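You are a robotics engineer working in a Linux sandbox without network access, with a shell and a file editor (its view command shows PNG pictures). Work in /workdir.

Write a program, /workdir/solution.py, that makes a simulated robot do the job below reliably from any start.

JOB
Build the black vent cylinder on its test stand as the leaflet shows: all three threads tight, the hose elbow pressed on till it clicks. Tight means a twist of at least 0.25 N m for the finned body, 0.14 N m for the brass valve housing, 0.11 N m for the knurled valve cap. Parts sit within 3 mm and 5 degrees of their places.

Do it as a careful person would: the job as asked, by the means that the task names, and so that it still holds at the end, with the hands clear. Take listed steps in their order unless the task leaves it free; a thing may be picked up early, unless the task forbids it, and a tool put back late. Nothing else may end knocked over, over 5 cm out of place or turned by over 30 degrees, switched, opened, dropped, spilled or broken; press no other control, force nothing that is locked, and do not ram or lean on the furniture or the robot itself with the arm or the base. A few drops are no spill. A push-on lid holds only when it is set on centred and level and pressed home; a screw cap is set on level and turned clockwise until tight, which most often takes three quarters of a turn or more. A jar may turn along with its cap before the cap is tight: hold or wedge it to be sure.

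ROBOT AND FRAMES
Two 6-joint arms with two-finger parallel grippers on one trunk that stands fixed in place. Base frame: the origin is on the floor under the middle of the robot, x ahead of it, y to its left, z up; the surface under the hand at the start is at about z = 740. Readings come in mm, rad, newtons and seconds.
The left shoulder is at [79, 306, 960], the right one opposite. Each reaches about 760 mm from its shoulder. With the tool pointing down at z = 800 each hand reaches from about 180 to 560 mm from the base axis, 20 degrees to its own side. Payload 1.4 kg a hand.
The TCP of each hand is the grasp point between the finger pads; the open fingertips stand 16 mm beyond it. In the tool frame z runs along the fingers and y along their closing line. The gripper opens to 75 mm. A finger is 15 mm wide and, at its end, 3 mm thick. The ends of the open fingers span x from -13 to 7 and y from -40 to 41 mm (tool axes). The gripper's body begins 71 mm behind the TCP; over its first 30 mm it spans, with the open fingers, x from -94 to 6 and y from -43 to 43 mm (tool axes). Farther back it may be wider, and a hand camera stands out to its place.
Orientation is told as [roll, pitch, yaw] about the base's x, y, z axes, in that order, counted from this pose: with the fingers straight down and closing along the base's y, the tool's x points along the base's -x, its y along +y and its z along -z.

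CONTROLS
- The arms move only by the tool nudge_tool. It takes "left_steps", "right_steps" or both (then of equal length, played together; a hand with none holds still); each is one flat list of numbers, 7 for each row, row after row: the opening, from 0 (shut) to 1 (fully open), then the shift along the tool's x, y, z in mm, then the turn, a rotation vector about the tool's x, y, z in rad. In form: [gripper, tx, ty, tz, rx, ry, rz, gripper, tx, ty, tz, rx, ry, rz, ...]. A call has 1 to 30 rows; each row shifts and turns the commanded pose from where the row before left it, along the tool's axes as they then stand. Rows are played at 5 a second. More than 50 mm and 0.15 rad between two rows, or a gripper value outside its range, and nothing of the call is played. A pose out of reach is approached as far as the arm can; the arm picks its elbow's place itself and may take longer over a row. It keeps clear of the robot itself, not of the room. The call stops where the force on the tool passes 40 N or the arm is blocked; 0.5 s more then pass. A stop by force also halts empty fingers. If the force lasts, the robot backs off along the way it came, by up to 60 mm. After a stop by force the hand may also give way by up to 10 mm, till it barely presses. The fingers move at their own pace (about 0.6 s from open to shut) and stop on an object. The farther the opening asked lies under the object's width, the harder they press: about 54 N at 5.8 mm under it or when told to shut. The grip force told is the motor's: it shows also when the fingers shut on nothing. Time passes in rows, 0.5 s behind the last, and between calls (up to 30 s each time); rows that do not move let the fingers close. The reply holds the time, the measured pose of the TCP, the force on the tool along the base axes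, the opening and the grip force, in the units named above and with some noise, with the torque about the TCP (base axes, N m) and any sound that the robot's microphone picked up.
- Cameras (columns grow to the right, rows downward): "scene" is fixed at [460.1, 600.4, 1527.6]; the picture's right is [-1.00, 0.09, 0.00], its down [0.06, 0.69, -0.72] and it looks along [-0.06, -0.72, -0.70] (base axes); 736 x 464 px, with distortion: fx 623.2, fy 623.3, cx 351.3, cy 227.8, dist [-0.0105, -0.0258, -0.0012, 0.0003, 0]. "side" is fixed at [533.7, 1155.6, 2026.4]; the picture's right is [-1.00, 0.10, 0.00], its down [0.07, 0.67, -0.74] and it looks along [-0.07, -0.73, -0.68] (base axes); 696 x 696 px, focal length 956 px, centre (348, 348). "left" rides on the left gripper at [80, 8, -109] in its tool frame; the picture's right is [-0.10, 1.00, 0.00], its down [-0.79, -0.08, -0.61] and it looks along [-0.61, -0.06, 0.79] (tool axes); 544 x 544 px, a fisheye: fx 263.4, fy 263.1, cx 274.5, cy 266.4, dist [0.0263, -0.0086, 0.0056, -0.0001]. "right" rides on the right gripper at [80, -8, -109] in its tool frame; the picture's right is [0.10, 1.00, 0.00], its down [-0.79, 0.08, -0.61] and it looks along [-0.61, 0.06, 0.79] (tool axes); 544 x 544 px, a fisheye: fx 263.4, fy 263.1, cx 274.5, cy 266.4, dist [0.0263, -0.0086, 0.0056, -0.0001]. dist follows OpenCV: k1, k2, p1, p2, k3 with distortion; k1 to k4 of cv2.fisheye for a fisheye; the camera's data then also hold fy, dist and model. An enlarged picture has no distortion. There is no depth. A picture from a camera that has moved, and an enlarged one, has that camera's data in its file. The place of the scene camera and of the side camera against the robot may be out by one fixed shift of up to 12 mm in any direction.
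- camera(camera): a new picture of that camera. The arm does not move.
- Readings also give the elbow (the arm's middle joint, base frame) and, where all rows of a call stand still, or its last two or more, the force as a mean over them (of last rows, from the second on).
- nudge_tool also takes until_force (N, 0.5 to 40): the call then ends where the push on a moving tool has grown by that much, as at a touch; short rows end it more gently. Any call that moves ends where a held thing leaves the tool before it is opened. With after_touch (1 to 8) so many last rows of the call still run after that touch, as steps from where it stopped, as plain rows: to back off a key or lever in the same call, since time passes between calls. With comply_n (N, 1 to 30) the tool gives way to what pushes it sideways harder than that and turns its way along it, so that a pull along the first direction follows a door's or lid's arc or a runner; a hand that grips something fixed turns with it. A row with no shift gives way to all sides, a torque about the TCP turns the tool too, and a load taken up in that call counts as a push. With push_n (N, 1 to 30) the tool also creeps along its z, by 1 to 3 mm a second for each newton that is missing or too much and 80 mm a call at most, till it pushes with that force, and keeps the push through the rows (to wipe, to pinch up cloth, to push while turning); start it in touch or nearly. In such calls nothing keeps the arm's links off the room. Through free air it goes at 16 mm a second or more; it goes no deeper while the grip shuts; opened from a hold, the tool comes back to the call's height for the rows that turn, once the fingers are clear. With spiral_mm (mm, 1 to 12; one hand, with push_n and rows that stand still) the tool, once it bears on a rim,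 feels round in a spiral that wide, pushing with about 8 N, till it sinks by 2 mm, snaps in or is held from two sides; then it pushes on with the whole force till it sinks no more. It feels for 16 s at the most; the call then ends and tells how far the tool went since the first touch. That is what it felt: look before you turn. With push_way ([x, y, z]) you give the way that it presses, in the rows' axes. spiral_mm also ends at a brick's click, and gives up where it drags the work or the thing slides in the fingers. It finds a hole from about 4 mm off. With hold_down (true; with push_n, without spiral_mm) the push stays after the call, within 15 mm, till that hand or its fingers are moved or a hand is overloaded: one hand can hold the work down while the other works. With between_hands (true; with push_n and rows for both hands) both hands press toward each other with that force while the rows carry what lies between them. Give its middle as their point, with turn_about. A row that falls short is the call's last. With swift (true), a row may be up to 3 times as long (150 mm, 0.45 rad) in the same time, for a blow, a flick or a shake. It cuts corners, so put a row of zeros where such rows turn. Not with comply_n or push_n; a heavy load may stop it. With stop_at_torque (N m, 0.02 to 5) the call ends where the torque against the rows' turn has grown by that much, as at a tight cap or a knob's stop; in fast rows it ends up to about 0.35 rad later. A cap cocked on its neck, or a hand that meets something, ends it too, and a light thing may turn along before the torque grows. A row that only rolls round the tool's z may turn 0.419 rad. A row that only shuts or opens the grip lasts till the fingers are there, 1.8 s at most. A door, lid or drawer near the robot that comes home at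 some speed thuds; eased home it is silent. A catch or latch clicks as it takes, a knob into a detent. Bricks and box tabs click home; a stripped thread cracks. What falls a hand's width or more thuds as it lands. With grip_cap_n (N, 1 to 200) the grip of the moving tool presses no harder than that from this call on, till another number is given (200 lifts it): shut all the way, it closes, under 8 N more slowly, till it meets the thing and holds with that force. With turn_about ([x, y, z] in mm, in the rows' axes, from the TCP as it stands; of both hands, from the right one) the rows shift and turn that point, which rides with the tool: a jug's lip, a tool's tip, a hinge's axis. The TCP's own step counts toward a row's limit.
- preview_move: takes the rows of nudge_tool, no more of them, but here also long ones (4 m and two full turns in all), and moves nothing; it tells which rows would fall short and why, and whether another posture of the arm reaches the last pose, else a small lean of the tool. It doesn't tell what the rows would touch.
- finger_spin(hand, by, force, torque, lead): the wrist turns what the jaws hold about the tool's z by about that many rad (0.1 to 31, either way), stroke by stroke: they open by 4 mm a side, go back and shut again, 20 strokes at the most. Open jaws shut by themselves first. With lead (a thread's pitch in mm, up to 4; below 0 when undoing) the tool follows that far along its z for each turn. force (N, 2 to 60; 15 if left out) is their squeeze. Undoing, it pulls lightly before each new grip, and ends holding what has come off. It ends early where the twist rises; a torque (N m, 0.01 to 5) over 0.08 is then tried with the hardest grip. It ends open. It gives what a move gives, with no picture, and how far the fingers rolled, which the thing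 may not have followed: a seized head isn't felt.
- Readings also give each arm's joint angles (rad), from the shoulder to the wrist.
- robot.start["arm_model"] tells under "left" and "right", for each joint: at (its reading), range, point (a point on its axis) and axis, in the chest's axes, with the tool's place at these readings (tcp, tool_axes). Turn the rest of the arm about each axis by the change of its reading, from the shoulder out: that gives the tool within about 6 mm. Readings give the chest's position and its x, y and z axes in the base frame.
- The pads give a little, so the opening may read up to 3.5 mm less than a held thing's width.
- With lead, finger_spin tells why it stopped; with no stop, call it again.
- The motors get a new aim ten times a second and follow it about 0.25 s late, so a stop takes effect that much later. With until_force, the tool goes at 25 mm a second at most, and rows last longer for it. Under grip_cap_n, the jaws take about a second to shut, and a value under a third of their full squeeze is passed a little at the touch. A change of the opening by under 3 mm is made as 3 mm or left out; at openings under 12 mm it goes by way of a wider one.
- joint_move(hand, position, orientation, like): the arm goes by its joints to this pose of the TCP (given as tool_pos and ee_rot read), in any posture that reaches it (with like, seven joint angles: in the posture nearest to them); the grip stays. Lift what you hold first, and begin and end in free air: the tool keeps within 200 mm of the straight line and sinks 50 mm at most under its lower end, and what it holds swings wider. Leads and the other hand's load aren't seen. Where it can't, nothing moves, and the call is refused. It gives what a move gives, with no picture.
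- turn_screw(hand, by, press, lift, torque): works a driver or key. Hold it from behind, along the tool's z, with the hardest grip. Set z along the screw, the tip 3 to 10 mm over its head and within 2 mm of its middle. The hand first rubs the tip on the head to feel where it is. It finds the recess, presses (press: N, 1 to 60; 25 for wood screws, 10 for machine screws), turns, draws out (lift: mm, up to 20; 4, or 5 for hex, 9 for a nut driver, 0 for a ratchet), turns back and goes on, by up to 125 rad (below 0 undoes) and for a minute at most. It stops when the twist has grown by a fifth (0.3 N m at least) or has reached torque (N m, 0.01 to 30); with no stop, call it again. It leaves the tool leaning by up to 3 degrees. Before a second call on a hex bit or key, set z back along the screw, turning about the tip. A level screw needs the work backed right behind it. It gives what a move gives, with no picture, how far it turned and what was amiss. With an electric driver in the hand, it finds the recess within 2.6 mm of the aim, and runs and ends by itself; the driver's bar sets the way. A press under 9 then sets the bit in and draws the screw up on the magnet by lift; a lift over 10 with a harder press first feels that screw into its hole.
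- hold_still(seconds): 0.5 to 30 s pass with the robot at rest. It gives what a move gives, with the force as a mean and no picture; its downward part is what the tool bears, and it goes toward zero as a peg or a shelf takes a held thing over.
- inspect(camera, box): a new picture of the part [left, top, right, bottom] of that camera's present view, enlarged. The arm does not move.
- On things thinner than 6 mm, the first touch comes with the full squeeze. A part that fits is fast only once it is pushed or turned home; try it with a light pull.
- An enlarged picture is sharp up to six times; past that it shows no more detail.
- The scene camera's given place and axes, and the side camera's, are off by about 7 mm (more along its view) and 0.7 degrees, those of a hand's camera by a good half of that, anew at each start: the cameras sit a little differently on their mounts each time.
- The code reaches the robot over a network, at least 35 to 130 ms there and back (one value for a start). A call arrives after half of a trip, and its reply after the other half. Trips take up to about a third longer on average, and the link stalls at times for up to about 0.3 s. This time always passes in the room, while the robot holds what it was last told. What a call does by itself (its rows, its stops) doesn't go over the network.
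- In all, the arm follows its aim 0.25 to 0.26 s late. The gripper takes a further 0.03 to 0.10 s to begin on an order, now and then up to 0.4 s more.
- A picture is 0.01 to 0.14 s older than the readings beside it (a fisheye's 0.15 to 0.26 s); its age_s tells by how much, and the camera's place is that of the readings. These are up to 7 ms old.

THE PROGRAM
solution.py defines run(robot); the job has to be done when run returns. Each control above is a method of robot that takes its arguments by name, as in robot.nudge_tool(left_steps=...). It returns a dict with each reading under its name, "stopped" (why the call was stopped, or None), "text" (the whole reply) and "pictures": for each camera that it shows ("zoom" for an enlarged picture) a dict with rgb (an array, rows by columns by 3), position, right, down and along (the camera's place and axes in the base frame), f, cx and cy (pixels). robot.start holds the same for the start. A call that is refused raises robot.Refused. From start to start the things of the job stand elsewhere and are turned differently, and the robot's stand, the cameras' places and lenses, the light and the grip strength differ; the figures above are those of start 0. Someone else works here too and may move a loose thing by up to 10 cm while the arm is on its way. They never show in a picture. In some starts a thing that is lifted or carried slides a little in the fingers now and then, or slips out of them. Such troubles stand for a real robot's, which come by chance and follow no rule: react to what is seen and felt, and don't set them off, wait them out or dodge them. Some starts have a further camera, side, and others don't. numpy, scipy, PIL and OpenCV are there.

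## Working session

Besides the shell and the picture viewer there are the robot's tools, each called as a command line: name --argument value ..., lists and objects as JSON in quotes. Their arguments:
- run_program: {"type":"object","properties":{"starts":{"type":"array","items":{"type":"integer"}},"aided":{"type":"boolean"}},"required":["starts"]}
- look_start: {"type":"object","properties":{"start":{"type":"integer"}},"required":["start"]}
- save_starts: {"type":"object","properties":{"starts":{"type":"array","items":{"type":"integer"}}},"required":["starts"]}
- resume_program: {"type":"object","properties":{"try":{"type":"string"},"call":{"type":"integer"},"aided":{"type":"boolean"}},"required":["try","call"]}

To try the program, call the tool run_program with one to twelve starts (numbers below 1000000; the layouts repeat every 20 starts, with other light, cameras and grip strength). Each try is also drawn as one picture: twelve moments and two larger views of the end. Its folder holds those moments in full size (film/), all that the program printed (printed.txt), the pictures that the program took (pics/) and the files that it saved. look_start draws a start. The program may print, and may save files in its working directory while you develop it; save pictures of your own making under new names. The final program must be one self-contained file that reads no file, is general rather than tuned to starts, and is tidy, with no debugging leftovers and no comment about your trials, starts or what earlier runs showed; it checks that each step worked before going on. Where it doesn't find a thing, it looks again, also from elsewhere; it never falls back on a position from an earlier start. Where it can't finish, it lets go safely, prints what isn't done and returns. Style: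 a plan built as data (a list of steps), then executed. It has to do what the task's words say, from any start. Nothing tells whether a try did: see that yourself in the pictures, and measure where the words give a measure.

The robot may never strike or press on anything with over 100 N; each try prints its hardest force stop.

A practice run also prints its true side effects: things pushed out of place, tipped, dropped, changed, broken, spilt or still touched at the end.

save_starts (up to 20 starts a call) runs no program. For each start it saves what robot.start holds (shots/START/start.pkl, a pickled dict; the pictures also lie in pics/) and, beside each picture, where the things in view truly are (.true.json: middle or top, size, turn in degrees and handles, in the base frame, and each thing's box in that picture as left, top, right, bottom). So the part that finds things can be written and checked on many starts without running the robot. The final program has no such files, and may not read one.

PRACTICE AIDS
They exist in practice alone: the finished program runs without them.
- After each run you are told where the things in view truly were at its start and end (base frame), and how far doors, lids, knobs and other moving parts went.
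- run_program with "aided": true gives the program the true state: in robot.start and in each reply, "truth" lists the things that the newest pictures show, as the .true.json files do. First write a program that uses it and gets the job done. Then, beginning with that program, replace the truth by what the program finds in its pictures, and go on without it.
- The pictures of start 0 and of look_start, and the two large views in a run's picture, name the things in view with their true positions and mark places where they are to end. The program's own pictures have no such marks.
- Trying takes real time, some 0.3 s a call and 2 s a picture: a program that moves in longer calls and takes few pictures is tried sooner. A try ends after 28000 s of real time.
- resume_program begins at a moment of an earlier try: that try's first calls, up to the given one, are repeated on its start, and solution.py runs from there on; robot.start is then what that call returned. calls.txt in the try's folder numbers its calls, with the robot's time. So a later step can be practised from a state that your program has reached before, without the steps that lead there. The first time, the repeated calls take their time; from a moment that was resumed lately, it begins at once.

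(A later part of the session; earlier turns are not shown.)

```bash
cd /workdir; cat src/p3_vision.py src/p4_estimator.py
```

```text
# ------------------------------------------------------------------------------------------------------ vision

COLOURS = {
    "red": lambda red, green, blue: (red > 1.3 * green) & (red > 1.4 * blue),
    "brass": lambda red, green, blue: (red > 1.3 * blue) & (green > 1.2 * blue),
    "blue": lambda red, green, blue: blue > 1.3 * red,
    "green": lambda red, green, blue: green > 1.05 * red,
    "black": lambda red, green, blue: green < 130,
    "plain": lambda red, green, blue: blue < 1.7 * red,
}


def crop(image, corner, size):
    return cv2.warpAffine(image, np.c_[np.eye(2), -corner], tuple(map(int, size)), flags=cv2.INTER_NEAREST)


def shifts_within(reach):
    return np.dstack(np.meshgrid(*(np.arange(-r, r + 1.) for r in reach)))


class View:
    """A picture, its lens and the frame of the camera that took it."""

    def __init__(self, picture, camera):
        self.camera = camera
        self.rgb = np.asarray(picture["rgb"])
        self.size = np.array(self.rgb.shape[1::-1])
        self.focal = np.array([picture["f"], picture.get("fy", picture["f"])])
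        self.centre = np.array([picture["cx"], picture["cy"]]) - .5
        self.fisheye = picture.get("model") == "fisheye"
        self.dist = picture.get("dist")
        self.cache = {}

    def project(self, points):
        """Pixels of points given in the camera's frame."""
        k = self.dist
        if self.fisheye:
            r = np.hypot(points[..., 0], points[..., 1]) + 1e-9
            angle = np.arctan2(r, points[..., 2])
            xy = points[..., :2] * (angle * np.polyval([*k[3::-1], 1], angle ** 2) / r)[..., None]
        else:
            xy = points[..., :2] / np.maximum(points[..., 2:], 1e-3)
            if k is not None:
                r2 = np.minimum((xy ** 2).sum(-1, keepdims=True), 1.2)
                skew = np.array([k[3], k[2]])
                xy = xy * (np.polyval([k[4], k[1], k[0], 1], r2) + 2 * (xy @ skew)[..., None]) + r2 * skew
        return xy * self.focal + self.centre

    def slopes(self, points):
        """How the pixels of points change as the points shift: (..., 2, 3)."""
        here = self.project(points)
        return np.stack([(self.project(points + step) - here) / .01 for step in .01 * np.eye(3)], -1)

    def inside(self, pixels, margin=3):
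        inside = np.all((pixels > margin) & (pixels < self.size - 1 - margin), -1)
        if self.fisheye:
            inside &= np.linalg.norm(pixels - self.centre, axis=-1) < 1.1 * self.focal[0] - margin
        return inside

    def shrunk(self, factor):
        """The same view with pixels about factor times as large."""
        level = round(2 * np.log2(max(factor, 1)))
        if level and ("shrunk", level) not in self.cache:
            small = self.cache["shrunk", level] = copy.copy(self)
            small.size, small.cache = np.ceil(self.size / 2 ** (level / 2)).astype(int), {}
            small.rgb = cv2.resize(self.rgb, tuple(map(int, small.size)), interpolation=cv2.INTER_AREA)
            scale = small.size / self.size
            small.focal, small.centre = self.focal * scale, (self.centre + .5) * scale - .5
        return self.cache.get(("shrunk", level), self)

    def suited(self, kind, distance, density):
        """The view in which to seek a kind of thing, with about density pixels to each step of its model."""
        view = self.shrunk(kind.shape.step * self.focal[0] / distance / density)
        if not kind.grain:
            return view
        size = int(kind.grain / 2 * view.focal[0] / distance) * 2 + 1
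        if ("texture", size) not in view.cache:
            disc, grey = cv2.getStructuringElement(cv2.MORPH_ELLIPSE, (size, size)), view.smooth(.5).mean(2)
            closed, opened = (cv2.morphologyEx(grey, way, disc) for way in (cv2.MORPH_CLOSE, cv2.MORPH_OPEN))
            texture = view.cache["texture", size] = copy.copy(view)
            texture.rgb, texture.cache = np.dstack(3 * [closed - opened]), {}
        return view.cache["texture", size]

    def smooth(self, sigma):
        if sigma not in self.cache:
            self.cache[sigma] = cv2.GaussianBlur(16 * np.sqrt(self.rgb.astype(np.float32) + 10), (0, 0), sigma)
        return self.cache[sigma]

    def sample(self, pixels, sigma):
        """Smoothed colours at a two-dimensional array of pixels."""
        return cv2.remap(self.smooth(sigma), pixels.astype(np.float32), None, cv2.INTER_LINEAR,
                         borderMode=cv2.BORDER_REPLICATE)

    def directions(self):
        """The direction of the edge at each pixel, as a doubled angle weighted by its clearness."""
        if "directions" not in self.cache:
            gx, gy = (cv2.Scharr(self.smooth(.8), -1, *order) / 32 for order in ((1, 0), (0, 1)))
            xx, yy, xy = (gx * gx).sum(2), (gy * gy).sum(2), (gx * gy).sum(2)
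            norm = .6 * (xx + yy + cv2.GaussianBlur(xx + yy, (0, 0), 2)) + 8
            self.cache["directions"] = np.dstack([(xx - yy) / norm, 2 * xy / norm])
        return self.cache["directions"]

    def tinted(self, colour):
        """Where the picture has a colour."""
        if colour not in self.cache:
            mask = COLOURS[colour](*np.moveaxis(self.smooth(.8) ** 2 / 256, 2, 0))
            self.cache[colour] = np.uint8(cv2.blur(np.float32(mask), (7, 7)) > .25)
        return self.cache[colour]

    def match(self, pixels, normals, reach):
        """How well a contour lies on the picture's edges at each shift of up to reach pixels."""
        if len(pixels) < 12:
            return np.zeros(2 * reach[::-1] + 1)
        spots = np.round(pixels).astype(int)
        corner = spots.min(0)
        spots -= corner
        size = spots.max(0) + 1
        template = np.zeros((size[1], size[0], 2), np.float32)
        nx, ny = normals.T
        np.add.at(template, (spots[:, 1], spots[:, 0]), np.c_[nx * nx - ny * ny, 2 * nx * ny])
        window = crop(self.directions(), corner - reach, size + 2 * reach)
        return cv2.matchTemplate(window, template, cv2.TM_CCORR) / len(spots)

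    def seek_edges(self, pixels, normals, reach):
        """For each contour point: how far along its normal the likeliest edge lies, and how clear that is."""
        offsets = np.arange(-2 * reach - 2, 2 * reach + 3) / 2
        line = pixels[:, None] + offsets[:, None] * normals[:, None]
        left, middle, right = (self.sample(line + side * normals[:, None, ::-1] * [1, -1], .7) for side in (-1, 0, 1))
        mean = (left + middle + right) / 3
        across = np.linalg.norm(mean[:, 2:] - mean[:, :-2], axis=2)
        along = np.linalg.norm(left - right, axis=2)[:, 2:-2]
        contrast = across[:, 1:-1]
        peak = (contrast >= across[:, 2:]) & (contrast > across[:, :-2])
        clearness = peak * contrast ** 2 / (contrast ** 2 + 6 + along ** 2)
        best = np.argmax(clearness * contrast ** .3 * np.exp(-1.5 * (offsets[2:-2] / reach) ** 2), 1)
        rows = np.arange(len(pixels))
        a, b, c = (across[rows, best + k] for k in range(3))
        fraction = np.clip(.5 * (a - c) / np.minimum(a - 2 * b + c, -1e-6), -.5, .5)
        return offsets[best + 2] + fraction / 2, clearness[rows, best]

    def prominence(self, pixels):
        """Along how much of a contour the picture is brighter within than without, from .25 to 1."""
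        middle = pixels.mean(0)
        inner, outer = self.sample(middle + np.multiply.outer((.7, 1.3), pixels - middle), .7).mean(2)
        return .25 + .75 * np.mean(inner > 1.15 * outer)

    def trace(self, shape, M, screens=(), margin=3):
        """The contour of a shape at the pose M in the camera's frame: points, pixels, normals, share in sight."""
        points, tangents = shape.contour(inv(M)[:3, 3])
        points = apply(M, points)
        pixels = self.project(points)
        shown = self.inside(pixels, margin)
        for screen, from_camera, grow in screens:
            shown &= ~screen.hides(from_camera[:3, 3], apply(from_camera, points), grow)
        along = unit(self.project(points + .05 * tangents @ M[:3, :3].T) - pixels + 1e-12)
        return points[shown], pixels[shown], along[shown, ::-1] * [-1, 1], shown.mean()


@dataclass
class Sighting:
    """A fitted model: its twist from the expected pose (camera axes), and what the edges tell about that twist."""
    quality: float = 0
    share: float = 0
    twist: np.ndarray = None
    information: np.ndarray = None
    evidence: np.ndarray = None
    pixels: np.ndarray = None
    spin: float = 0


def edge_slopes(view, points, normals, origin):
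    """How far each contour point moves along its normal as the thing shifts and turns about origin."""
    gradient = np.einsum("ni,nij->nj", normals, view.slopes(points))
    return np.c_[gradient, np.cross(points - origin, gradient)]


def refine(view, shape, M, spread, twist, scale, screens):
    """Pulls a model onto the picture's edges, from coarse to fine."""
    prior = np.linalg.inv(spread)
    for factor, reach in ((scale, 4), (scale, 3), (scale ** .5, 3), (1, 3), (1, 2), (1, 2)):
        level, now = view.shrunk(factor), moved(M, twist)
        points, pixels, normals, share = level.trace(shape, now, screens)
        if len(points) < 12:
            return Sighting()
        gaps, clearness = level.seek_edges(pixels, normals, reach)
        slopes = edge_slopes(level, points, normals, now[:3, 3])
        for _ in range(5):
            weights = clearness / (1 + (4 * gaps / reach) ** 2) ** 1.5
            weighted = slopes.T * weights
            step = np.linalg.solve(weighted @ slopes + prior, weighted @ gaps - prior @ twist)
            twist, gaps = twist + step, gaps - slopes @ step
    pixel_error = np.hypot(.3, .15 * view.focal[0] / M[2, 3])
    trust = 10 * share / len(points) / pixel_error ** 2
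    information = trust * weighted @ slopes
    return Sighting(np.mean(clearness * np.exp(-gaps ** 2 / 2)), share, twist, information,
                    information @ twist + trust * weighted @ gaps, pixels)


def fit(view, kind, M, spread, spins, screens):
    """The best sighting of a thing that lies within a spread of the pose M in the camera's frame."""
    points, _, normals, _ = view.trace(kind.shape, M, screens, margin=-np.inf)
    shift = edge_slopes(view, np.tile(points.mean(0), (2, 1)), np.eye(2), M[:3, 3])
    scatter = shift @ spread @ shift.T + .1 * np.eye(2)
    gain = spread @ shift.T @ np.linalg.inv(scatter)
    rest = np.linalg.cholesky(spread - gain @ shift @ spread)
    _, blurs, modes = np.linalg.svd(edge_slopes(view, points, normals, M[:3, 3]) @ rest, full_matrices=False)
    warps = .7 * modes[:2] @ rest.T
    coarse = view.shrunk(min(np.linalg.norm(blurs) / np.sqrt(len(points)) / 2, 3))
    scale = view.focal[0] / coarse.focal[0]
    reach = (np.minimum(2 * np.sqrt(scatter.diagonal()), 250) / scale).astype(int) + 2
    best = Sighting(twist=np.zeros(6))
    for warp in (0, 0, *warps, *-warps):
        offset = shift @ best.twist
        shifts = (offset + scale * shifts_within(reach)).reshape(-1, 2)
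        penalty, matches = .02 * (shifts @ np.linalg.inv(scatter + 2 * np.eye(2)) * shifts).sum(1), []
        for spin in spins:
            _, pixels, normals, _ = coarse.trace(kind.shape, moved(spun(M, spin), gain @ offset + warp), screens)
            scores = coarse.match(pixels, normals, reach).ravel() - penalty
            matches.append((scores.max(), scores.argmax(), spin))
        _, index, spin = max(matches)
        seen = refine(view, kind.shape, spun(M, spin), spread, gain @ shifts[index] + warp, scale, screens)
        if seen.quality > best.quality and seen.share > .2 and seen.twist @ np.linalg.solve(spread, seen.twist) < 12:
            best, best.spin = seen, spin
        if best.quality > kind.clear:
            break
    return best


def scan(view, kind, spot, postures, span, taken):
    """For each posture, the likeliest (score, pose) of a thing that rests so within span of a spot.

    taken holds the outlines, in the camera's frame, of what is known to be something else.
    """
    to_camera = inv(view.camera.pose())
    middle = apply(to_camera, spot + apply(postures[0], UP * kind.height / 2))
    level = view.suited(kind, middle[2], 1.1)
    slide = level.slopes(middle) @ to_camera[:3, :2]
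    reach = (span * np.abs(slide).sum(1)).astype(int) + 1
    shifts = shifts_within(reach)
    within = np.uint8(np.all(np.abs(shifts @ np.linalg.inv(slide).T) <= 1.1 * span, 2))
    for outline in taken:
        cv2.fillConvexPoly(within, cv2.convexHull(np.int32(level.project(outline) - level.project(middle) + reach)), 0)
    for posture in postures:
        M = to_camera @ pose(spot) @ posture
        probe = level.project(apply(M, (.7 * kind.radius, 0, .4 * kind.height)))
        allowed = within * crop(level.tinted(kind.colour), probe - reach, 2 * reach + 1)
        if not allowed.any():
            continue
        _, pixels, normals, share = level.trace(kind.shape, M, margin=-reach.max())
        scores = level.match(pixels, normals, reach) * allowed * share
        if scores.max() > .3:
            aim, offset = level.project(middle) + shifts.reshape(-1, 2)[scores.argmax()], np.zeros(3)
            for _ in range(3):
                offset[:2] += np.linalg.solve(slide, aim - level.project(middle + to_camera[:3, :3] @ offset))
            yield scores.max(), pose(spot + offset) @ posture


# --------------------------------------------------------------------------------------------------- estimation

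class Filter:
    """A Kalman filter over the errors of a tree of frames."""

    def __init__(self):
        self.frames, self.P = [], np.zeros((0, 0))

    def add(self, frame):
        self.frames.append(frame)
        self.P = block_diag(self.P, np.zeros((6, 6)))
        return slice(len(self.P) - 6, len(self.P))

    def update(self, H, information, evidence):
        gain = self.P @ H.T @ np.linalg.inv(np.eye(len(H)) + information @ H @ self.P @ H.T)
        self.P -= gain @ information @ H @ self.P
        self.P = (self.P + self.P.T) / 2
        for frame in self.frames:
            frame.correct(gain[frame.states] @ evidence)

    def save(self):
        return self.P.copy(), [dict(vars(frame)) for frame in self.frames]

    def restore(self, saved):
        self.P = saved[0].copy()
        for frame, values in zip(self.frames, saved[1]):
            vars(frame).update(values)


class Frame:
    """A pose T in a parent frame. Its error, a twist in the parent's axes, is part of the filter's state."""

    def __init__(self, kalman, parent=None, T=np.eye(4), spread=np.zeros(6)):
        self.kalman, self.states, self.spread = kalman, kalman.add(self), np.array(spread)
        self.reset(parent, T, spread)

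    def reset(self, parent, T, spread):
        self.parent, self.T = parent, T
        self.forget(0)
        self.loosen(spread)

    def forget(self, keep):
        self.kalman.P[self.states] *= keep
        self.kalman.P[:, self.states] *= keep

    def loosen(self, spread, twist=np.zeros(6)):
        """Allows for unseen shifts and turns of about that spread, and for one of about that twist either way."""
        self.kalman.P[self.states, self.states] += np.diag(np.square(spread)) + np.outer(twist, twist)

    def relax(self, keep):
        """For play and flex, which keep only a share of their state through a move."""
        self.T = between(np.eye(4), self.T, keep)
        self.forget(keep)
        self.loosen(self.spread * np.sqrt(1 - keep ** 2))

    def correct(self, error):
        self.T = moved(self.T, error)

    def pose(self):
        return self.parent.pose() @ self.T if self.parent else self.T

    def place(self):
        return self.pose()[:3, 3]

    def own_slopes(self, point):
        return np.block([[np.eye(3), np.cross(point - self.T[:3, 3], np.eye(3))], [np.zeros((3, 3)), np.eye(3)]])

    def slopes(self, point):
        """How a point that rides on this frame shifts and turns with each of the filter's states."""
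        J = self.parent.slopes(point) if self.parent else np.zeros((6, len(self.kalman.P)))
        above = self.parent.pose() if self.parent else np.eye(4)
        J[:, self.states] = np.kron(np.eye(2), above[:3, :3]) @ self.own_slopes(apply(inv(above), point))
        return J


class Camera(Frame):
    def __init__(self, kalman, name, picture, parent, mount, spread):
        u, _, vt = np.linalg.svd(np.transpose([picture["right"], picture["down"], picture["along"]]))
        super().__init__(kalman, parent, inv(mount) @ pose(picture["position"], u @ vt), spread)
        self.name, self.lens = name, View(picture, self)


class Axis:
    """The frame of an upright thing less its turn, which the part that rests on it need not share."""

    def __init__(self, thing):
        self.thing = thing

    def pose(self):
        T = self.thing.pose()
        return spun(T, -bearing(T[:3, 0]))

    def slopes(self, point):
        T = self.thing.pose()
        shifts, turns = np.split(self.thing.slopes(T[:3, 3]), 2)
        tilts = turns - np.outer(T[:3, 2], T[:3, 2] @ turns)
        return np.vstack([shifts + np.cross(tilts.T, point - T[:3, 3]).T, tilts])


class Thing(Frame):
    def __init__(self, kalman, name):
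        super().__init__(kalman)
        self.name, self.kind, self.known = name, KINDS[name], False
        self.axis, self.hold, self.taken_from = Axis(self), self.kind.hold, None
        self.seat = None    # (guide, height) of the place that it is on its way to

    def put(self, parent, T, spread, spin=0.):
        self.reset(parent, T, spread)
        self.unsettle(spin)
        self.known = True

    def unsettle(self, spin):
        """Allows for an unseen turn about its own axis."""
        self.loosen(np.zeros(6), np.r_[0, 0, 0, self.T[:3, 2]] * min(spin, self.kind.period / 2))

    def blocks(self):
        return self.kind.blocks(self.pose())
```

```bash
cd /workdir; cat src/p5_arm.py src/p6_cell.py
```

```text
# --------------------------------------------------------------------------------------------------------- arms

LINKS = np.array([[20, 0, 0], [0, 0, 264], [-60, 0, 245], [0, 0, 74], [0, 0, 0], [44, 0, 166.3]])
AXES = np.eye(3)[[2, 1, 1, 1, 0, 2]]
LOWEST = np.array([-2.4, -1.45, .42, -1.46, -1.46, -1.98])
HIGHEST = np.array([2.4, 1.98, 2.98, 1.46, 1.46, 1.98])
EASE = np.array([.2, .2, .5, .2, .3, .2])
WRIST_MOTOR = 76
STIFFNESS = np.array([80, 80, 80, 10, 10, 10])
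DOWN = np.diag([-1., 1., -1.])
PINCH = np.array([-1., 0., 8.])
FINGERTIP = np.array([(-8., 0., 16.), (6., 0., 16.)])
PLATFORM = Block(pose((0, 0, 0)), 890, 0, (150, 450))
SELF_GUARD = 54    # the robot may keep the palm as far as this from its own platform
FINGER_BALLS = np.array([(0, 1, 12, 4), (-2, 2, 2, 5), (1, 4, -12, 6), (-16, 4, -12, 8), (-4, 8, -30, 10),
                         (-28, 8, -30, 12), (-9, 13, -52, 15), (-35, 13, -52, 15), (-60, 13, -56, 14)], float)
PALM = list(itertools.product((-10, -44, -78), (-27, 0, 27), (-77,)))
HAND_BALLS = np.array([*((*point, 19) for point in PALM), (-85, 0, -103, 22),
                       *((-44, 0, z, 32) for z in (-115, -150, -185)), (15, 0, -110, 15), (50, 0, -115, 15)], float)


def chain(q):
    """The tool's pose, and the places and axes of the joints, in the arm's own frame."""
    R, p, places, axes = np.eye(3), np.zeros(3), [], []
    for turn, axis, link in zip(rot(AXES * q[:, None]), AXES, LINKS):
        places.append(p)
        axes.append(R @ axis)
        R = R @ turn
        p = p + R @ link
    return pose(p, R), np.array(places), np.array(axes)


def jacobian(q, point):
    _, places, axes = chain(q)
    return np.c_[np.cross(axes, point - places), axes].T


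def angles(T):
    """The joint angles for a pose of the tool; the elbow comes out straight if it lies too far."""
    wrist = apply(T, -LINKS[5])
    yaw = bearing(wrist)
    R = rot(-yaw * UP) @ T[:3, :3]
    pitch = np.arctan2(R[0, 2], R[2, 2]) % TURN
    out = np.hypot(*wrist[:2]) - LINKS[0, 0] - LINKS[3, 2] * np.sin(pitch)
    up = wrist[2] - LINKS[3, 2] * np.cos(pitch)
    upper, fore = np.linalg.norm(LINKS[1:3], axis=1)
    bend = np.arccos(np.clip((out ** 2 + up ** 2 - upper ** 2 - fore ** 2) / (2 * upper * fore), -1, 1))
    shoulder = np.arctan2(out, up) - np.arctan2(fore * np.sin(bend), upper + fore * np.cos(bend))
    elbow = bend - np.arctan2(LINKS[2, 0], LINKS[2, 2])
    return np.array([yaw, shoulder, elbow, pitch - shoulder - elbow, -np.arcsin(R[1, 2]), np.arctan2(*R[1, :2])])


def hand_pose(pinch, yaw, lean):
    """The hand with its fingertips round a point, pointing down but leaning out toward yaw."""
    R = rot(UP * yaw) @ rot([0, -lean, 0]) @ DOWN
    return pose(pinch - R @ PINCH, R)


def grasp_pose(low, yaw, lean):
    """The hand round an upright axis, with its fingertips reaching down to the point low."""
    return hand_pose(low + UP * ((16 - PINCH[2]) * np.cos(lean) + (6 - PINCH[0]) * np.sin(lean)), yaw, lean)


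class Joints(Frame):
    """An arm's chain; its errors are those of the joint readings."""
    q = offsets = np.zeros(6)

    def correct(self, error):
        self.offsets = self.offsets + error
        self.T = chain(self.q + self.offsets)[0]

    def own_slopes(self, point):
        return jacobian(self.q + self.offsets, point)


class Arm:
    """One arm. Poses are true ones as far as the filter knows; joint angles are those that the motors read."""

    def __init__(self, cell, name):
        self.cell, self.name, self.side = cell, name, 1 if name == "left" else -1
        self.root = pose((60, 300 * self.side, 960))
        kalman, start = cell.kalman, cell.robot.start
        self.base = Frame(kalman, None, self.root, (7, 7, 7, .01, .01, .01))
        self.play = Frame(kalman, self.base, spread=(0, 0, 0, 0, 0, .0025))
        self.joints = Joints(kalman, self.play, spread=np.full(6, .03))
        self.hand = Frame(kalman, self.joints, spread=(.4, .4, .4, .002, .002, .002))
        self.camera = Camera(kalman, name, start["pictures"][name], self.hand, self.root @ self.reading(start),
                             (4, 4, 4, .006, .006, .006))
        self.command, self.sag, self.opening, self.held = self.reading(start), np.zeros(6), WIDEST, None
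        self.read(start)
        self.goal, self.retreat, self.fell_short, self.failed_grasps = self.hand.pose(), None, False, []

    @property
    def other(self):
        return next(arm for arm in self.cell.arms if arm is not self)

    def reading(self, reply):
        R = Rotation.from_euler("xyz", reply[self.name + "_ee_rot"]).as_matrix() @ DOWN
        return inv(self.root) @ pose(reply[self.name + "_tool_pos"], R)

    def read(self, reply):
        q = angles(self.reading(reply))
        change, self.joints.q = q - self.joints.q, q
        self.joints.correct(0)
        self.play.relax(np.exp(-abs(change[0]) / .002))
        self.hand.relax(np.exp(-2 * np.linalg.norm(change)))
        self.width, self.moment = reply[self.name + "_width"], np.array(reply[self.name + "_moment"])

    def facing(self, point):
        return bearing(point - self.base.place())

    def reach(self, point):
        return np.linalg.norm((point - self.base.place()) * FLAT, axis=-1)

    def solve(self, T):
        return angles(inv(self.play.pose()) @ T @ inv(self.hand.T)) - self.joints.offsets

    def pose_at(self, q):
        return self.play.pose() @ chain(q + self.joints.offsets)[0] @ self.hand.T

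    def balls(self, q, opening, laden=True):
        """Spheres (x, y, z, radius) that fill the fingers, the hand, the arm and, if laden, what it holds."""
        T, places, axes = chain(q + self.joints.offsets)
        finger = FINGER_BALLS + (0, opening / 2, 0, 0)
        hand = np.vstack([finger, finger * (1, -1, 1, 1), HAND_BALLS, (88, 8 * self.side, -121, 18)])
        links = [np.linspace(places[k], places[k + 1], n) for k, n in ((1, 6), (2, 7), (3, 3))]
        links = np.vstack([*links, places[4] - WRIST_MOTOR * axes[4]])[2:]
        centres, radii = np.vstack([apply(T, hand[:, :3]), links]), np.r_[hand[:, 3], np.full(len(links), 38)]
        if self.held and laden:
            points = self.held.kind.shape.points
            load = apply(T @ self.held.T, points[::len(points) // 40])
            centres, radii = np.vstack([centres, load]), np.r_[radii, np.zeros(len(load))]
        return np.c_[apply(self.play.pose(), centres), radii]

    def clearance(self, blocks, opening, beside=None, dip=0.):
        """A function that tells the gap to the blocks, the table and the other arm at given joint angles."""
        others = self.other.balls(self.other.joints.q if beside is None else beside, self.other.opening)
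        berth = 15 if beside is None else 0

        def gap(q):
            if np.any(q < LOWEST) or np.any(q > HIGHEST):
                return -np.inf
            balls = self.balls(q, opening, laden=not dip)
            centres, radii = balls[:, :3], balls[:, 3]
            distances = [centres[:, 2] - TABLE + dip, (cdist(centres, others[:, :3]) - others[:, 3]).min(1) - berth,
                         *(block.distance(centres) for block in (PLATFORM, *blocks))]
            return (np.min(distances, 0) - radii).min() if (distances[0] - radii).min() > dip - 2 else -np.inf
        return gap

    def effort(self, gap, *poses):
        """How cramped the worst of some poses is, by its gap and the joints' limits; infinite if it cannot be had."""
        worst = 0
        for T, q in zip(poses, map(self.solve, poses)):
            room, play = gap(q), np.minimum(q - LOWEST, HIGHEST - q)
            if room < 2 or play.min() < .05:
                return np.inf
            room = min(room, PLATFORM.distance(apply(T, PALM)).min() - SELF_GUARD)
            worst = max(worst, max(18 - room, 0) / 8 + 4 * np.maximum(EASE - play, 0).sum() + .15 * np.abs(q[4:]).sum())
        return worst

    def misgivings(self, T):
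        """The toll on a grasp that is like some that have failed."""
        return 1.5 * sum(np.linalg.norm(twist_to(G, T) * (1, 1, 1, 90, 90, 90)) < 45 for G in self.failed_grasps)

    def route(self, goal, margin):
        """Joint angles at the corners of a way to goal that keeps a margin to everything; empty if there is none."""
        gap = self.clearance(self.cell.blocks(self.held), self.width)
        stations = [angles(hand_pose(reach * heading(yaw) + UP * up, yaw, lean))
                    for yaw in (self.joints.q[0], goal[0], (self.joints.q[0] + goal[0]) / 2)
                    for reach, up, lean in ((220, 20, .2), (280, 90, .6), (350, -20, .3), (420, 130, .8),
                                            (500, -40, .6), (540, 90, .9))]
        stations += [np.clip(q + (turn, -rise, 0, rise / 2, 0, 0), LOWEST + .05, HIGHEST - .05)
                     for q in (self.joints.q, goal) for turn in (-.35, 0, .35) for rise in (.1, .4, .75)]
        nodes = np.array([np.clip(self.joints.q, LOWEST, HIGHEST), goal, *stations])
        margins = np.minimum([gap(q) for q in nodes], margin)
        cost = cdist(nodes, nodes) + .3
        cost[:, 2:][:, margins[2:] < margin] = np.inf
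        while np.isfinite(margins[1]):
            lengths, before = dijkstra(cost, indices=0, return_predecessors=True)
            if np.isinf(lengths[1]):
                break
            way = [1]
            while way[0]:
                way.insert(0, before[way[0]])
            for a, b in zip(way, way[1:]):
                steps = np.linspace(nodes[a], nodes[b], int(20 * cost[a, b]))[1:-1]
                if any(gap(q) < min(margins[a], margins[b]) - 3 for q in steps):
                    cost[a, b] = np.inf
                    break
            else:
                return list(nodes[way])
        return []

    def target(self, q, force=np.zeros(3)):
        """The pose to command for the soft joints to rest at q while they bear what is held and push with a force."""
        T = chain(q)[0]
        point = apply(T @ self.held.T, UP * self.held.kind.height / 2) if self.held else apply(T, PINCH)
        load = force + UP * (self.held.kind.weight if self.held else 0)
        return chain(q + self.sag + load @ jacobian(q, point)[:3] / 1000 / STIFFNESS)[0]

    def follow(self, path, force=np.zeros(3), **options):
        """Runs through joint angles, one a row. Tells of a stop."""
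        rows = []
        for q in [*path, path[-1]]:
            target = self.target(q, force)
            step = twist_to(self.command, target)
            for share in range(int(max(np.linalg.norm(step[:3]) / 48, np.linalg.norm(step[3:]) / .145)) + 1, 0, -1):
                following = between(self.command, target, 1 / share)
                rows += [self.opening / WIDEST, *twist_to(np.eye(4), inv(self.command) @ following)]
                self.command = following
        self.goal = self.pose_at(path[-1])
        for first in range(0, len(rows), 210):
            stop = self.nudge(rows[first:first + 210], **options)
            if stop or self.fell_short:
                return stop
        return None

    def nudge(self, rows, **options):
        reply = self.cell.call("nudge_tool", **{self.name + "_steps": [float(value) for value in rows]}, **options)
        self.fell_short = "as far as the arm can" in reply["text"]
        if reply["stopped"] or self.fell_short:
            self.command, self.goal = self.reading(reply), self.hand.pose()
        return reply["stopped"]

    def grip(self, opening, force=FULL):
        if self.opening != min(opening, WIDEST):
            self.opening = min(opening, WIDEST)
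            self.nudge(2 * [self.opening / WIDEST, 0, 0, 0, 0, 0, 0], grip_cap_n=force)

    def go(self, path, force=np.zeros(3)):
        stop = self.follow(path, force)
        if stop:
            raise Trouble(f"the {self.name} arm was stopped: {stop}")

    def glide(self, T, pace=12., force=np.zeros(3)):
        """Goes straight to T, by pace mm a row."""
        step = twist_to(self.goal, T)
        count = int(max(np.linalg.norm(step[:3]), 150 * np.linalg.norm(step[3:])) / pace) + 1
        self.go([self.solve(between(self.goal, T, (k + 1) / count)) for k in range(count)], force)

    def trim(self, T, gain=.7):
        """Learns from how far the soft joints have come to rest off T."""
        self.sag = np.clip(self.sag + gain * (self.solve(T) - self.joints.q), -.1, .1)

    def settle(self, T, tolerance=1.):
        """Goes straight to T through free air and corrects till it is there."""
        sag = self.sag
        self.glide(T)
        for _ in range(6):
            if self.fell_short or np.linalg.norm(twist_to(self.hand.pose(), T) * (1, 1, .7, 40, 40, 20)) < tolerance:
                break
            self.trim(T)
            self.glide(T)
        if np.linalg.norm(self.hand.place() - T[:3, 3]) > 10:
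            self.sag = sag
            raise Trouble(f"the {self.name} hand does not get to its place")

    def travel(self, T):
        """Goes to T round whatever is in the way."""
        corners, path = self.route(self.solve(T), 22) or self.route(self.solve(T), 12), []
        if not corners:
            raise Trouble(f"the {self.name} arm has no free way")
        self.sag = np.zeros(6)
        self.command = self.target(self.joints.q)
        for a, b in zip(corners, corners[1:]):
            step = twist_to(chain(a)[0], chain(b)[0])
            u = np.linspace(0, 1, int(max(np.linalg.norm(step[:3]) / 26, np.linalg.norm(step[3:]) / .09)) + 3)[1:]
            path += list(a + np.outer(u * u * (3 - 2 * u), b - a))
        self.go(path)
        if np.linalg.norm(self.hand.place() - T[:3, 3]) > 30:
            raise Trouble(f"the {self.name} arm did not arrive")

    def withdraw(self):
        """Leaves the work by the way that the hand came."""
        if self.retreat is not None:
            self.glide(self.hand.pose())
            if not self.held:
                self.grip(max(self.width + 20, self.opening))
            self.glide(self.retreat)
        self.retreat = None


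# ---------------------------------------------------------------------------------------- looking at the work cell

LEEWAY = np.diag([1, 1, 1.5, .015, .015, .015]) ** 2
ON_TABLE = np.array([1, 1, 0, 0, 0, 0])
PATIENCE = 700    # calls to the robot that one attempt at a step may take
FARTHEST = 720    # no hand gets at a thing that lies farther than this from its shoulder
SPAN = 60
TILES = [np.array([x, y, TABLE]) for x in (290, 530, 770) for y in range(-600, 601, 4 * SPAN)]
CORNERS = np.array([(-1, -1, 0), (-1, 1, 0), (1, 1, 0), (1, -1, 0)])


class Cell:
    """The robot and all that it knows of the table."""

    def __init__(self, robot):
        self.robot, self.kalman = robot, Filter()
        self.arms = [Arm(self, "left"), Arm(self, "right")]
        self.cameras = [Camera(self.kalman, name, picture, None, np.eye(4), (9, 9, 9, .012, .012, .012))
                        for name, picture in robot.start["pictures"].items() if name in ("scene", "side")]
        self.cameras += [arm.camera for arm in self.arms]
        self.things = {name: Thing(self.kalman, name) for name in KINDS}
        self.stand = self.things["stand"]
        self.stack, self.fixtures, self.bounds, self.label_hint = [self.stand], [], None, np.zeros(3)
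        self.shots, self.resting, self.heard, self.patience = {}, True, "", PATIENCE

    @property
    def surveyed(self):
        return self.bounds is not None

    def call(self, control, **arguments):
        self.patience -= 1
        if self.patience < 0:
            raise Trouble("it makes no headway")
        try:
            reply = getattr(self.robot, control)(**arguments)
        except self.robot.Refused as refusal:
            raise Trouble(f"{control} was refused: {refusal}") from refusal
        if "left_tool_pos" in reply:
            self.shots, self.resting = {}, control == "hold_still"
            self.heard += "".join(line for line in reply["text"].splitlines() if line.startswith("heard"))
            for arm in self.arms:
                arm.read(reply)
        return reply

    def rest(self):
        if not self.resting:
            self.call("hold_still", seconds=.5)

    def others(self, *but):
        return [thing for thing in self.things.values() if thing.known and thing not in but]

    def loose(self):
        """The parts that still stand about."""
        return [thing for thing in self.others(*self.stack) if thing.kind.hold and not thing.parent]

    def nearest_arm(self, thing):
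        return min(self.arms, key=lambda arm: arm.reach(thing.place()))

    def stir(self):
        """Allows for the stand to have shifted, and for what it bears to have rocked and turned on the pipe."""
        self.stand.loosen((.4, .4, 0, 0, 0, .005))
        for thing in self.stack[1:2]:
            thing.loosen((.2, .2, 0, .006, .006, 0))
        for thing in self.stack[1:]:
            thing.unsettle(.3)

    def blocks(self, *but):
        return self.fixtures + [block for thing in self.others(*but) for block in thing.blocks()]

    def screens(self, camera, points, *but):
        """The hands and things that may hide some of the points (camera frame) from a camera."""
        near = [(hand_shape(arm.width + 3.5), arm.hand, 1.) for arm in self.arms]
        near += [(thing.kind.shape, thing, .5) for thing in self.others(*but)]
        near = [(shape, inv(frame.pose()) @ camera.pose(), grow) for shape, frame, grow in near]
        return [(shape, M, grow) for shape, M, grow in near if shape.hides(M[:3, 3], apply(M, points), 5).any()]

    def zoom(self, camera, pixels, margin):
        box = np.clip([pixels.min(0) - margin, pixels.max(0) + margin], 0, camera.lens.size)
        return View(self.call("inspect", camera=camera.name, box=box.ravel().tolist())["pictures"]["zoom"], camera)

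    def bearing_on(self, thing, camera):
        """The thing's pose in the camera's frame, and how that changes with the filter's states."""
        to_camera, place = inv(camera.pose()), thing.place()
        return to_camera @ thing.pose(), np.kron(np.eye(2), to_camera[:3, :3]) @ (thing.slopes(place)
                                                                                  - camera.slopes(place))

    def sight(self, thing, camera):
        """Fits a thing in an enlarged picture and learns from it.

        Tells how clearly it showed, about 1 for a good view; 0 if it did not, and None if it could not.
        """
        self.rest()
        kind, (M, H) = thing.kind, self.bearing_on(thing, camera)
        spread = H @ self.kalman.P @ H.T
        screens = self.screens(camera, apply(M, kind.shape.points), thing)
        points, pixels, _, share = camera.lens.trace(kind.shape, M, screens)
        if share < .25:
            return None
        shift = camera.lens.slopes(M[:3, 3])
        view = self.zoom(camera, pixels, 3 * np.sqrt(np.diag(shift @ spread[:3, :3] @ shift.T)) + 12)
        view = view.suited(kind, points[:, 2].mean(), 4)
        axis = np.r_[0, 0, 0, M[:3, 2]]
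        spins = kind.spins(2.5 * np.sqrt(axis @ spread @ axis))
        narrow = np.eye(6) - np.outer(axis, axis) * (1 - 1 / len(spins))
        seen = fit(view, kind, M, 3 * narrow @ spread @ narrow.T + LEEWAY, spins, screens)
        if seen.quality < .7 * kind.clear:
            return 0
        thing.T = spun(thing.T, seen.spin)
        thing.unsettle(abs(seen.spin))
        doubt = np.repeat([.0005 * M[2, 3] + .1 * kind.shape.step + .05 * np.linalg.norm(seen.twist[:3]),
                           .002 + .1 * np.linalg.norm(seen.twist[3:])], 3)
        damping = np.linalg.inv(np.eye(6) + seen.information * doubt ** 2)
        self.kalman.update(H, damping @ seen.information, damping @ seen.evidence)
        return seen.quality / kind.clear * (view.prominence(seen.pixels) if kind.grain else 1)

    def look(self, thing, cameras=None):
        """Sights a thing with all cameras and tells the best result."""
        results = [self.sight(thing, camera) for camera in cameras or self.cameras]
        return max((result for result in results if result is not None), default=None)

    def tile(self, camera, middle):
        """An enlarged picture of a square of the table, or None if the camera does not see it."""
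        key = (camera.name, *middle)
        if key not in self.shots:
            steps = np.linspace(-2.3 * SPAN, 2.3 * SPAN, 7)
            points = apply(inv(camera.pose()), middle + list(itertools.product(steps, steps, (0, 40))))
            pixels = camera.lens.project(points)
            shown = camera.lens.inside(pixels)
            self.shots[key] = self.zoom(camera, pixels[shown], 10) if shown.sum() > 8 else None
        return self.shots[key]

    def picture(self, camera):
        if camera.name not in self.shots:
            self.shots[camera.name] = View(self.call("camera", camera=camera.name)["pictures"][camera.name], camera)
        return self.shots[camera.name]

    def candidates(self, thing, camera, tiles, postures):
        """The poses in which a camera suggests that a thing rests on the tiles, the likeliest first."""
        to_camera, found = inv(camera.pose()), []
        outlines = [apply(other.pose(), other.kind.shape.points) for other in self.others(thing)]
        for middle in tiles:
            taken = [apply(to_camera, points[points[:, 2] > middle[2] - 1]) for points in outlines
                     if points[:, 2].max() > middle[2]]
            view = self.picture(camera) if thing.kind.extent > 25 else self.tile(camera, middle)
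            for spot in middle + SPAN * CORNERS if view else ():
                if camera.lens.inside(camera.lens.project(apply(to_camera, spot)), -20):
                    found += scan(view, thing.kind, spot, postures, SPAN, taken)
            if view and thing.kind.extent <= 25:
                view.cache.clear()
        distinct = []
        for _, T in sorted(found, key=lambda entry: -entry[0]):
            twins = [other for other in distinct if np.linalg.norm((other - T)[:3, 3]) < thing.kind.height + 15]
            if len(distinct) < 5 and len(twins) < 3 and all(np.linalg.norm((other - T)[:3, :3]) > .9 or
                                                            other[:3, 2] @ T[:3, 2] < .85 for other in twins):
                distinct.append(T)
        return distinct

    def suppose(self, thing, T, camera):
        """Takes it that a thing is where one camera suggests. Tells how clearly the cameras then see it there."""
        step, spread = thing.kind.shape.step, 60 * ON_TABLE
        if self.surveyed:
            spread = spread + ((0, 0, 6, .02, .02, 0) if upright(T) else (0, 0, 6, .08, .08, .15))
        thing.put(None, T, spread, spin=3 * step / thing.kind.extent)
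        if self.surveyed and self.nearest_arm(thing).reach(apply(T, thing.kind.shape.points)).min() > FARTHEST:
            return 0
        M, H = self.bearing_on(thing, camera)
        ray = unit(M[:3, 3])
        self.kalman.update(H[:3], (np.eye(3) - np.outer(ray, ray)) / (2 * step) ** 2, np.zeros(3))
        results = [self.sight(thing, camera)]
        results += [self.sight(thing, other) for other in self.cameras if results[0] and other is not camera]
        results = [result for result in results if result is not None]
        middle = apply(thing.pose(), UP * thing.kind.height / 2)
        is_label = thing.kind.grain and self.stand.blocks()[0].distance(middle) < 1
        return np.mean(results) if np.count_nonzero(results) > 1 and not is_label else 0

    def suppose_seated(self, thing):
        """Takes it that a part has fallen into its seat. Tells how clearly the best two cameras see it there."""
        guide, height = thing.seat
        thing.put(guide.axis, pose(UP * height), (.7, .7, 3, .06, .06, 0), spin=TURN)
        clearness = np.mean(sorted(self.sight(thing, camera) or 0 for camera in self.cameras)[-2:])
        thing.put(None, thing.pose(), (1, 1, 1, .02, .02, 0), spin=.2)
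        return .85 * clearness

    def guesses(self, thing, tiles, postures):
        """Yields lists of suppositions: on the table and then, for a lost part, in its seat or on top of something."""
        def suggested(spots, ways):
            for camera in self.cameras:
                yield [partial(self.suppose, thing, T, camera) for T in self.candidates(thing, camera, spots, ways)]

        yield from suggested(tiles, postures)
        if thing.seat:
            yield [partial(self.suppose_seated, thing)]
        if self.surveyed and thing is not self.stand:
            yield from suggested([self.stand.place() + 19 * UP, self.things["board"].place() + 18 * UP,
                                  self.stack[-1].place() + (self.stack[-1].kind.height + 2) * UP],
                                 [raised(T, -6) for T in postures])

    def find(self, thing, tiles, postures, least=0.):
        """Keeps the clearest match that two cameras agree on, if it is clearer than least."""
        self.rest()
        thing.known = False
        before = self.kalman.save()
        clearest, after = least, before
        for guesses in self.guesses(thing, tiles, postures):
            for guess in guesses:
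                clearness, enough = guess(), .95 if upright(thing.pose()) else 1.1
                if clearness > clearest:
                    clearest, after = clearness, self.kalman.save()
                self.kalman.restore(before)
                if clearness > enough:
                    break
            if clearest > .8:
                break
        self.kalman.restore(after)
```

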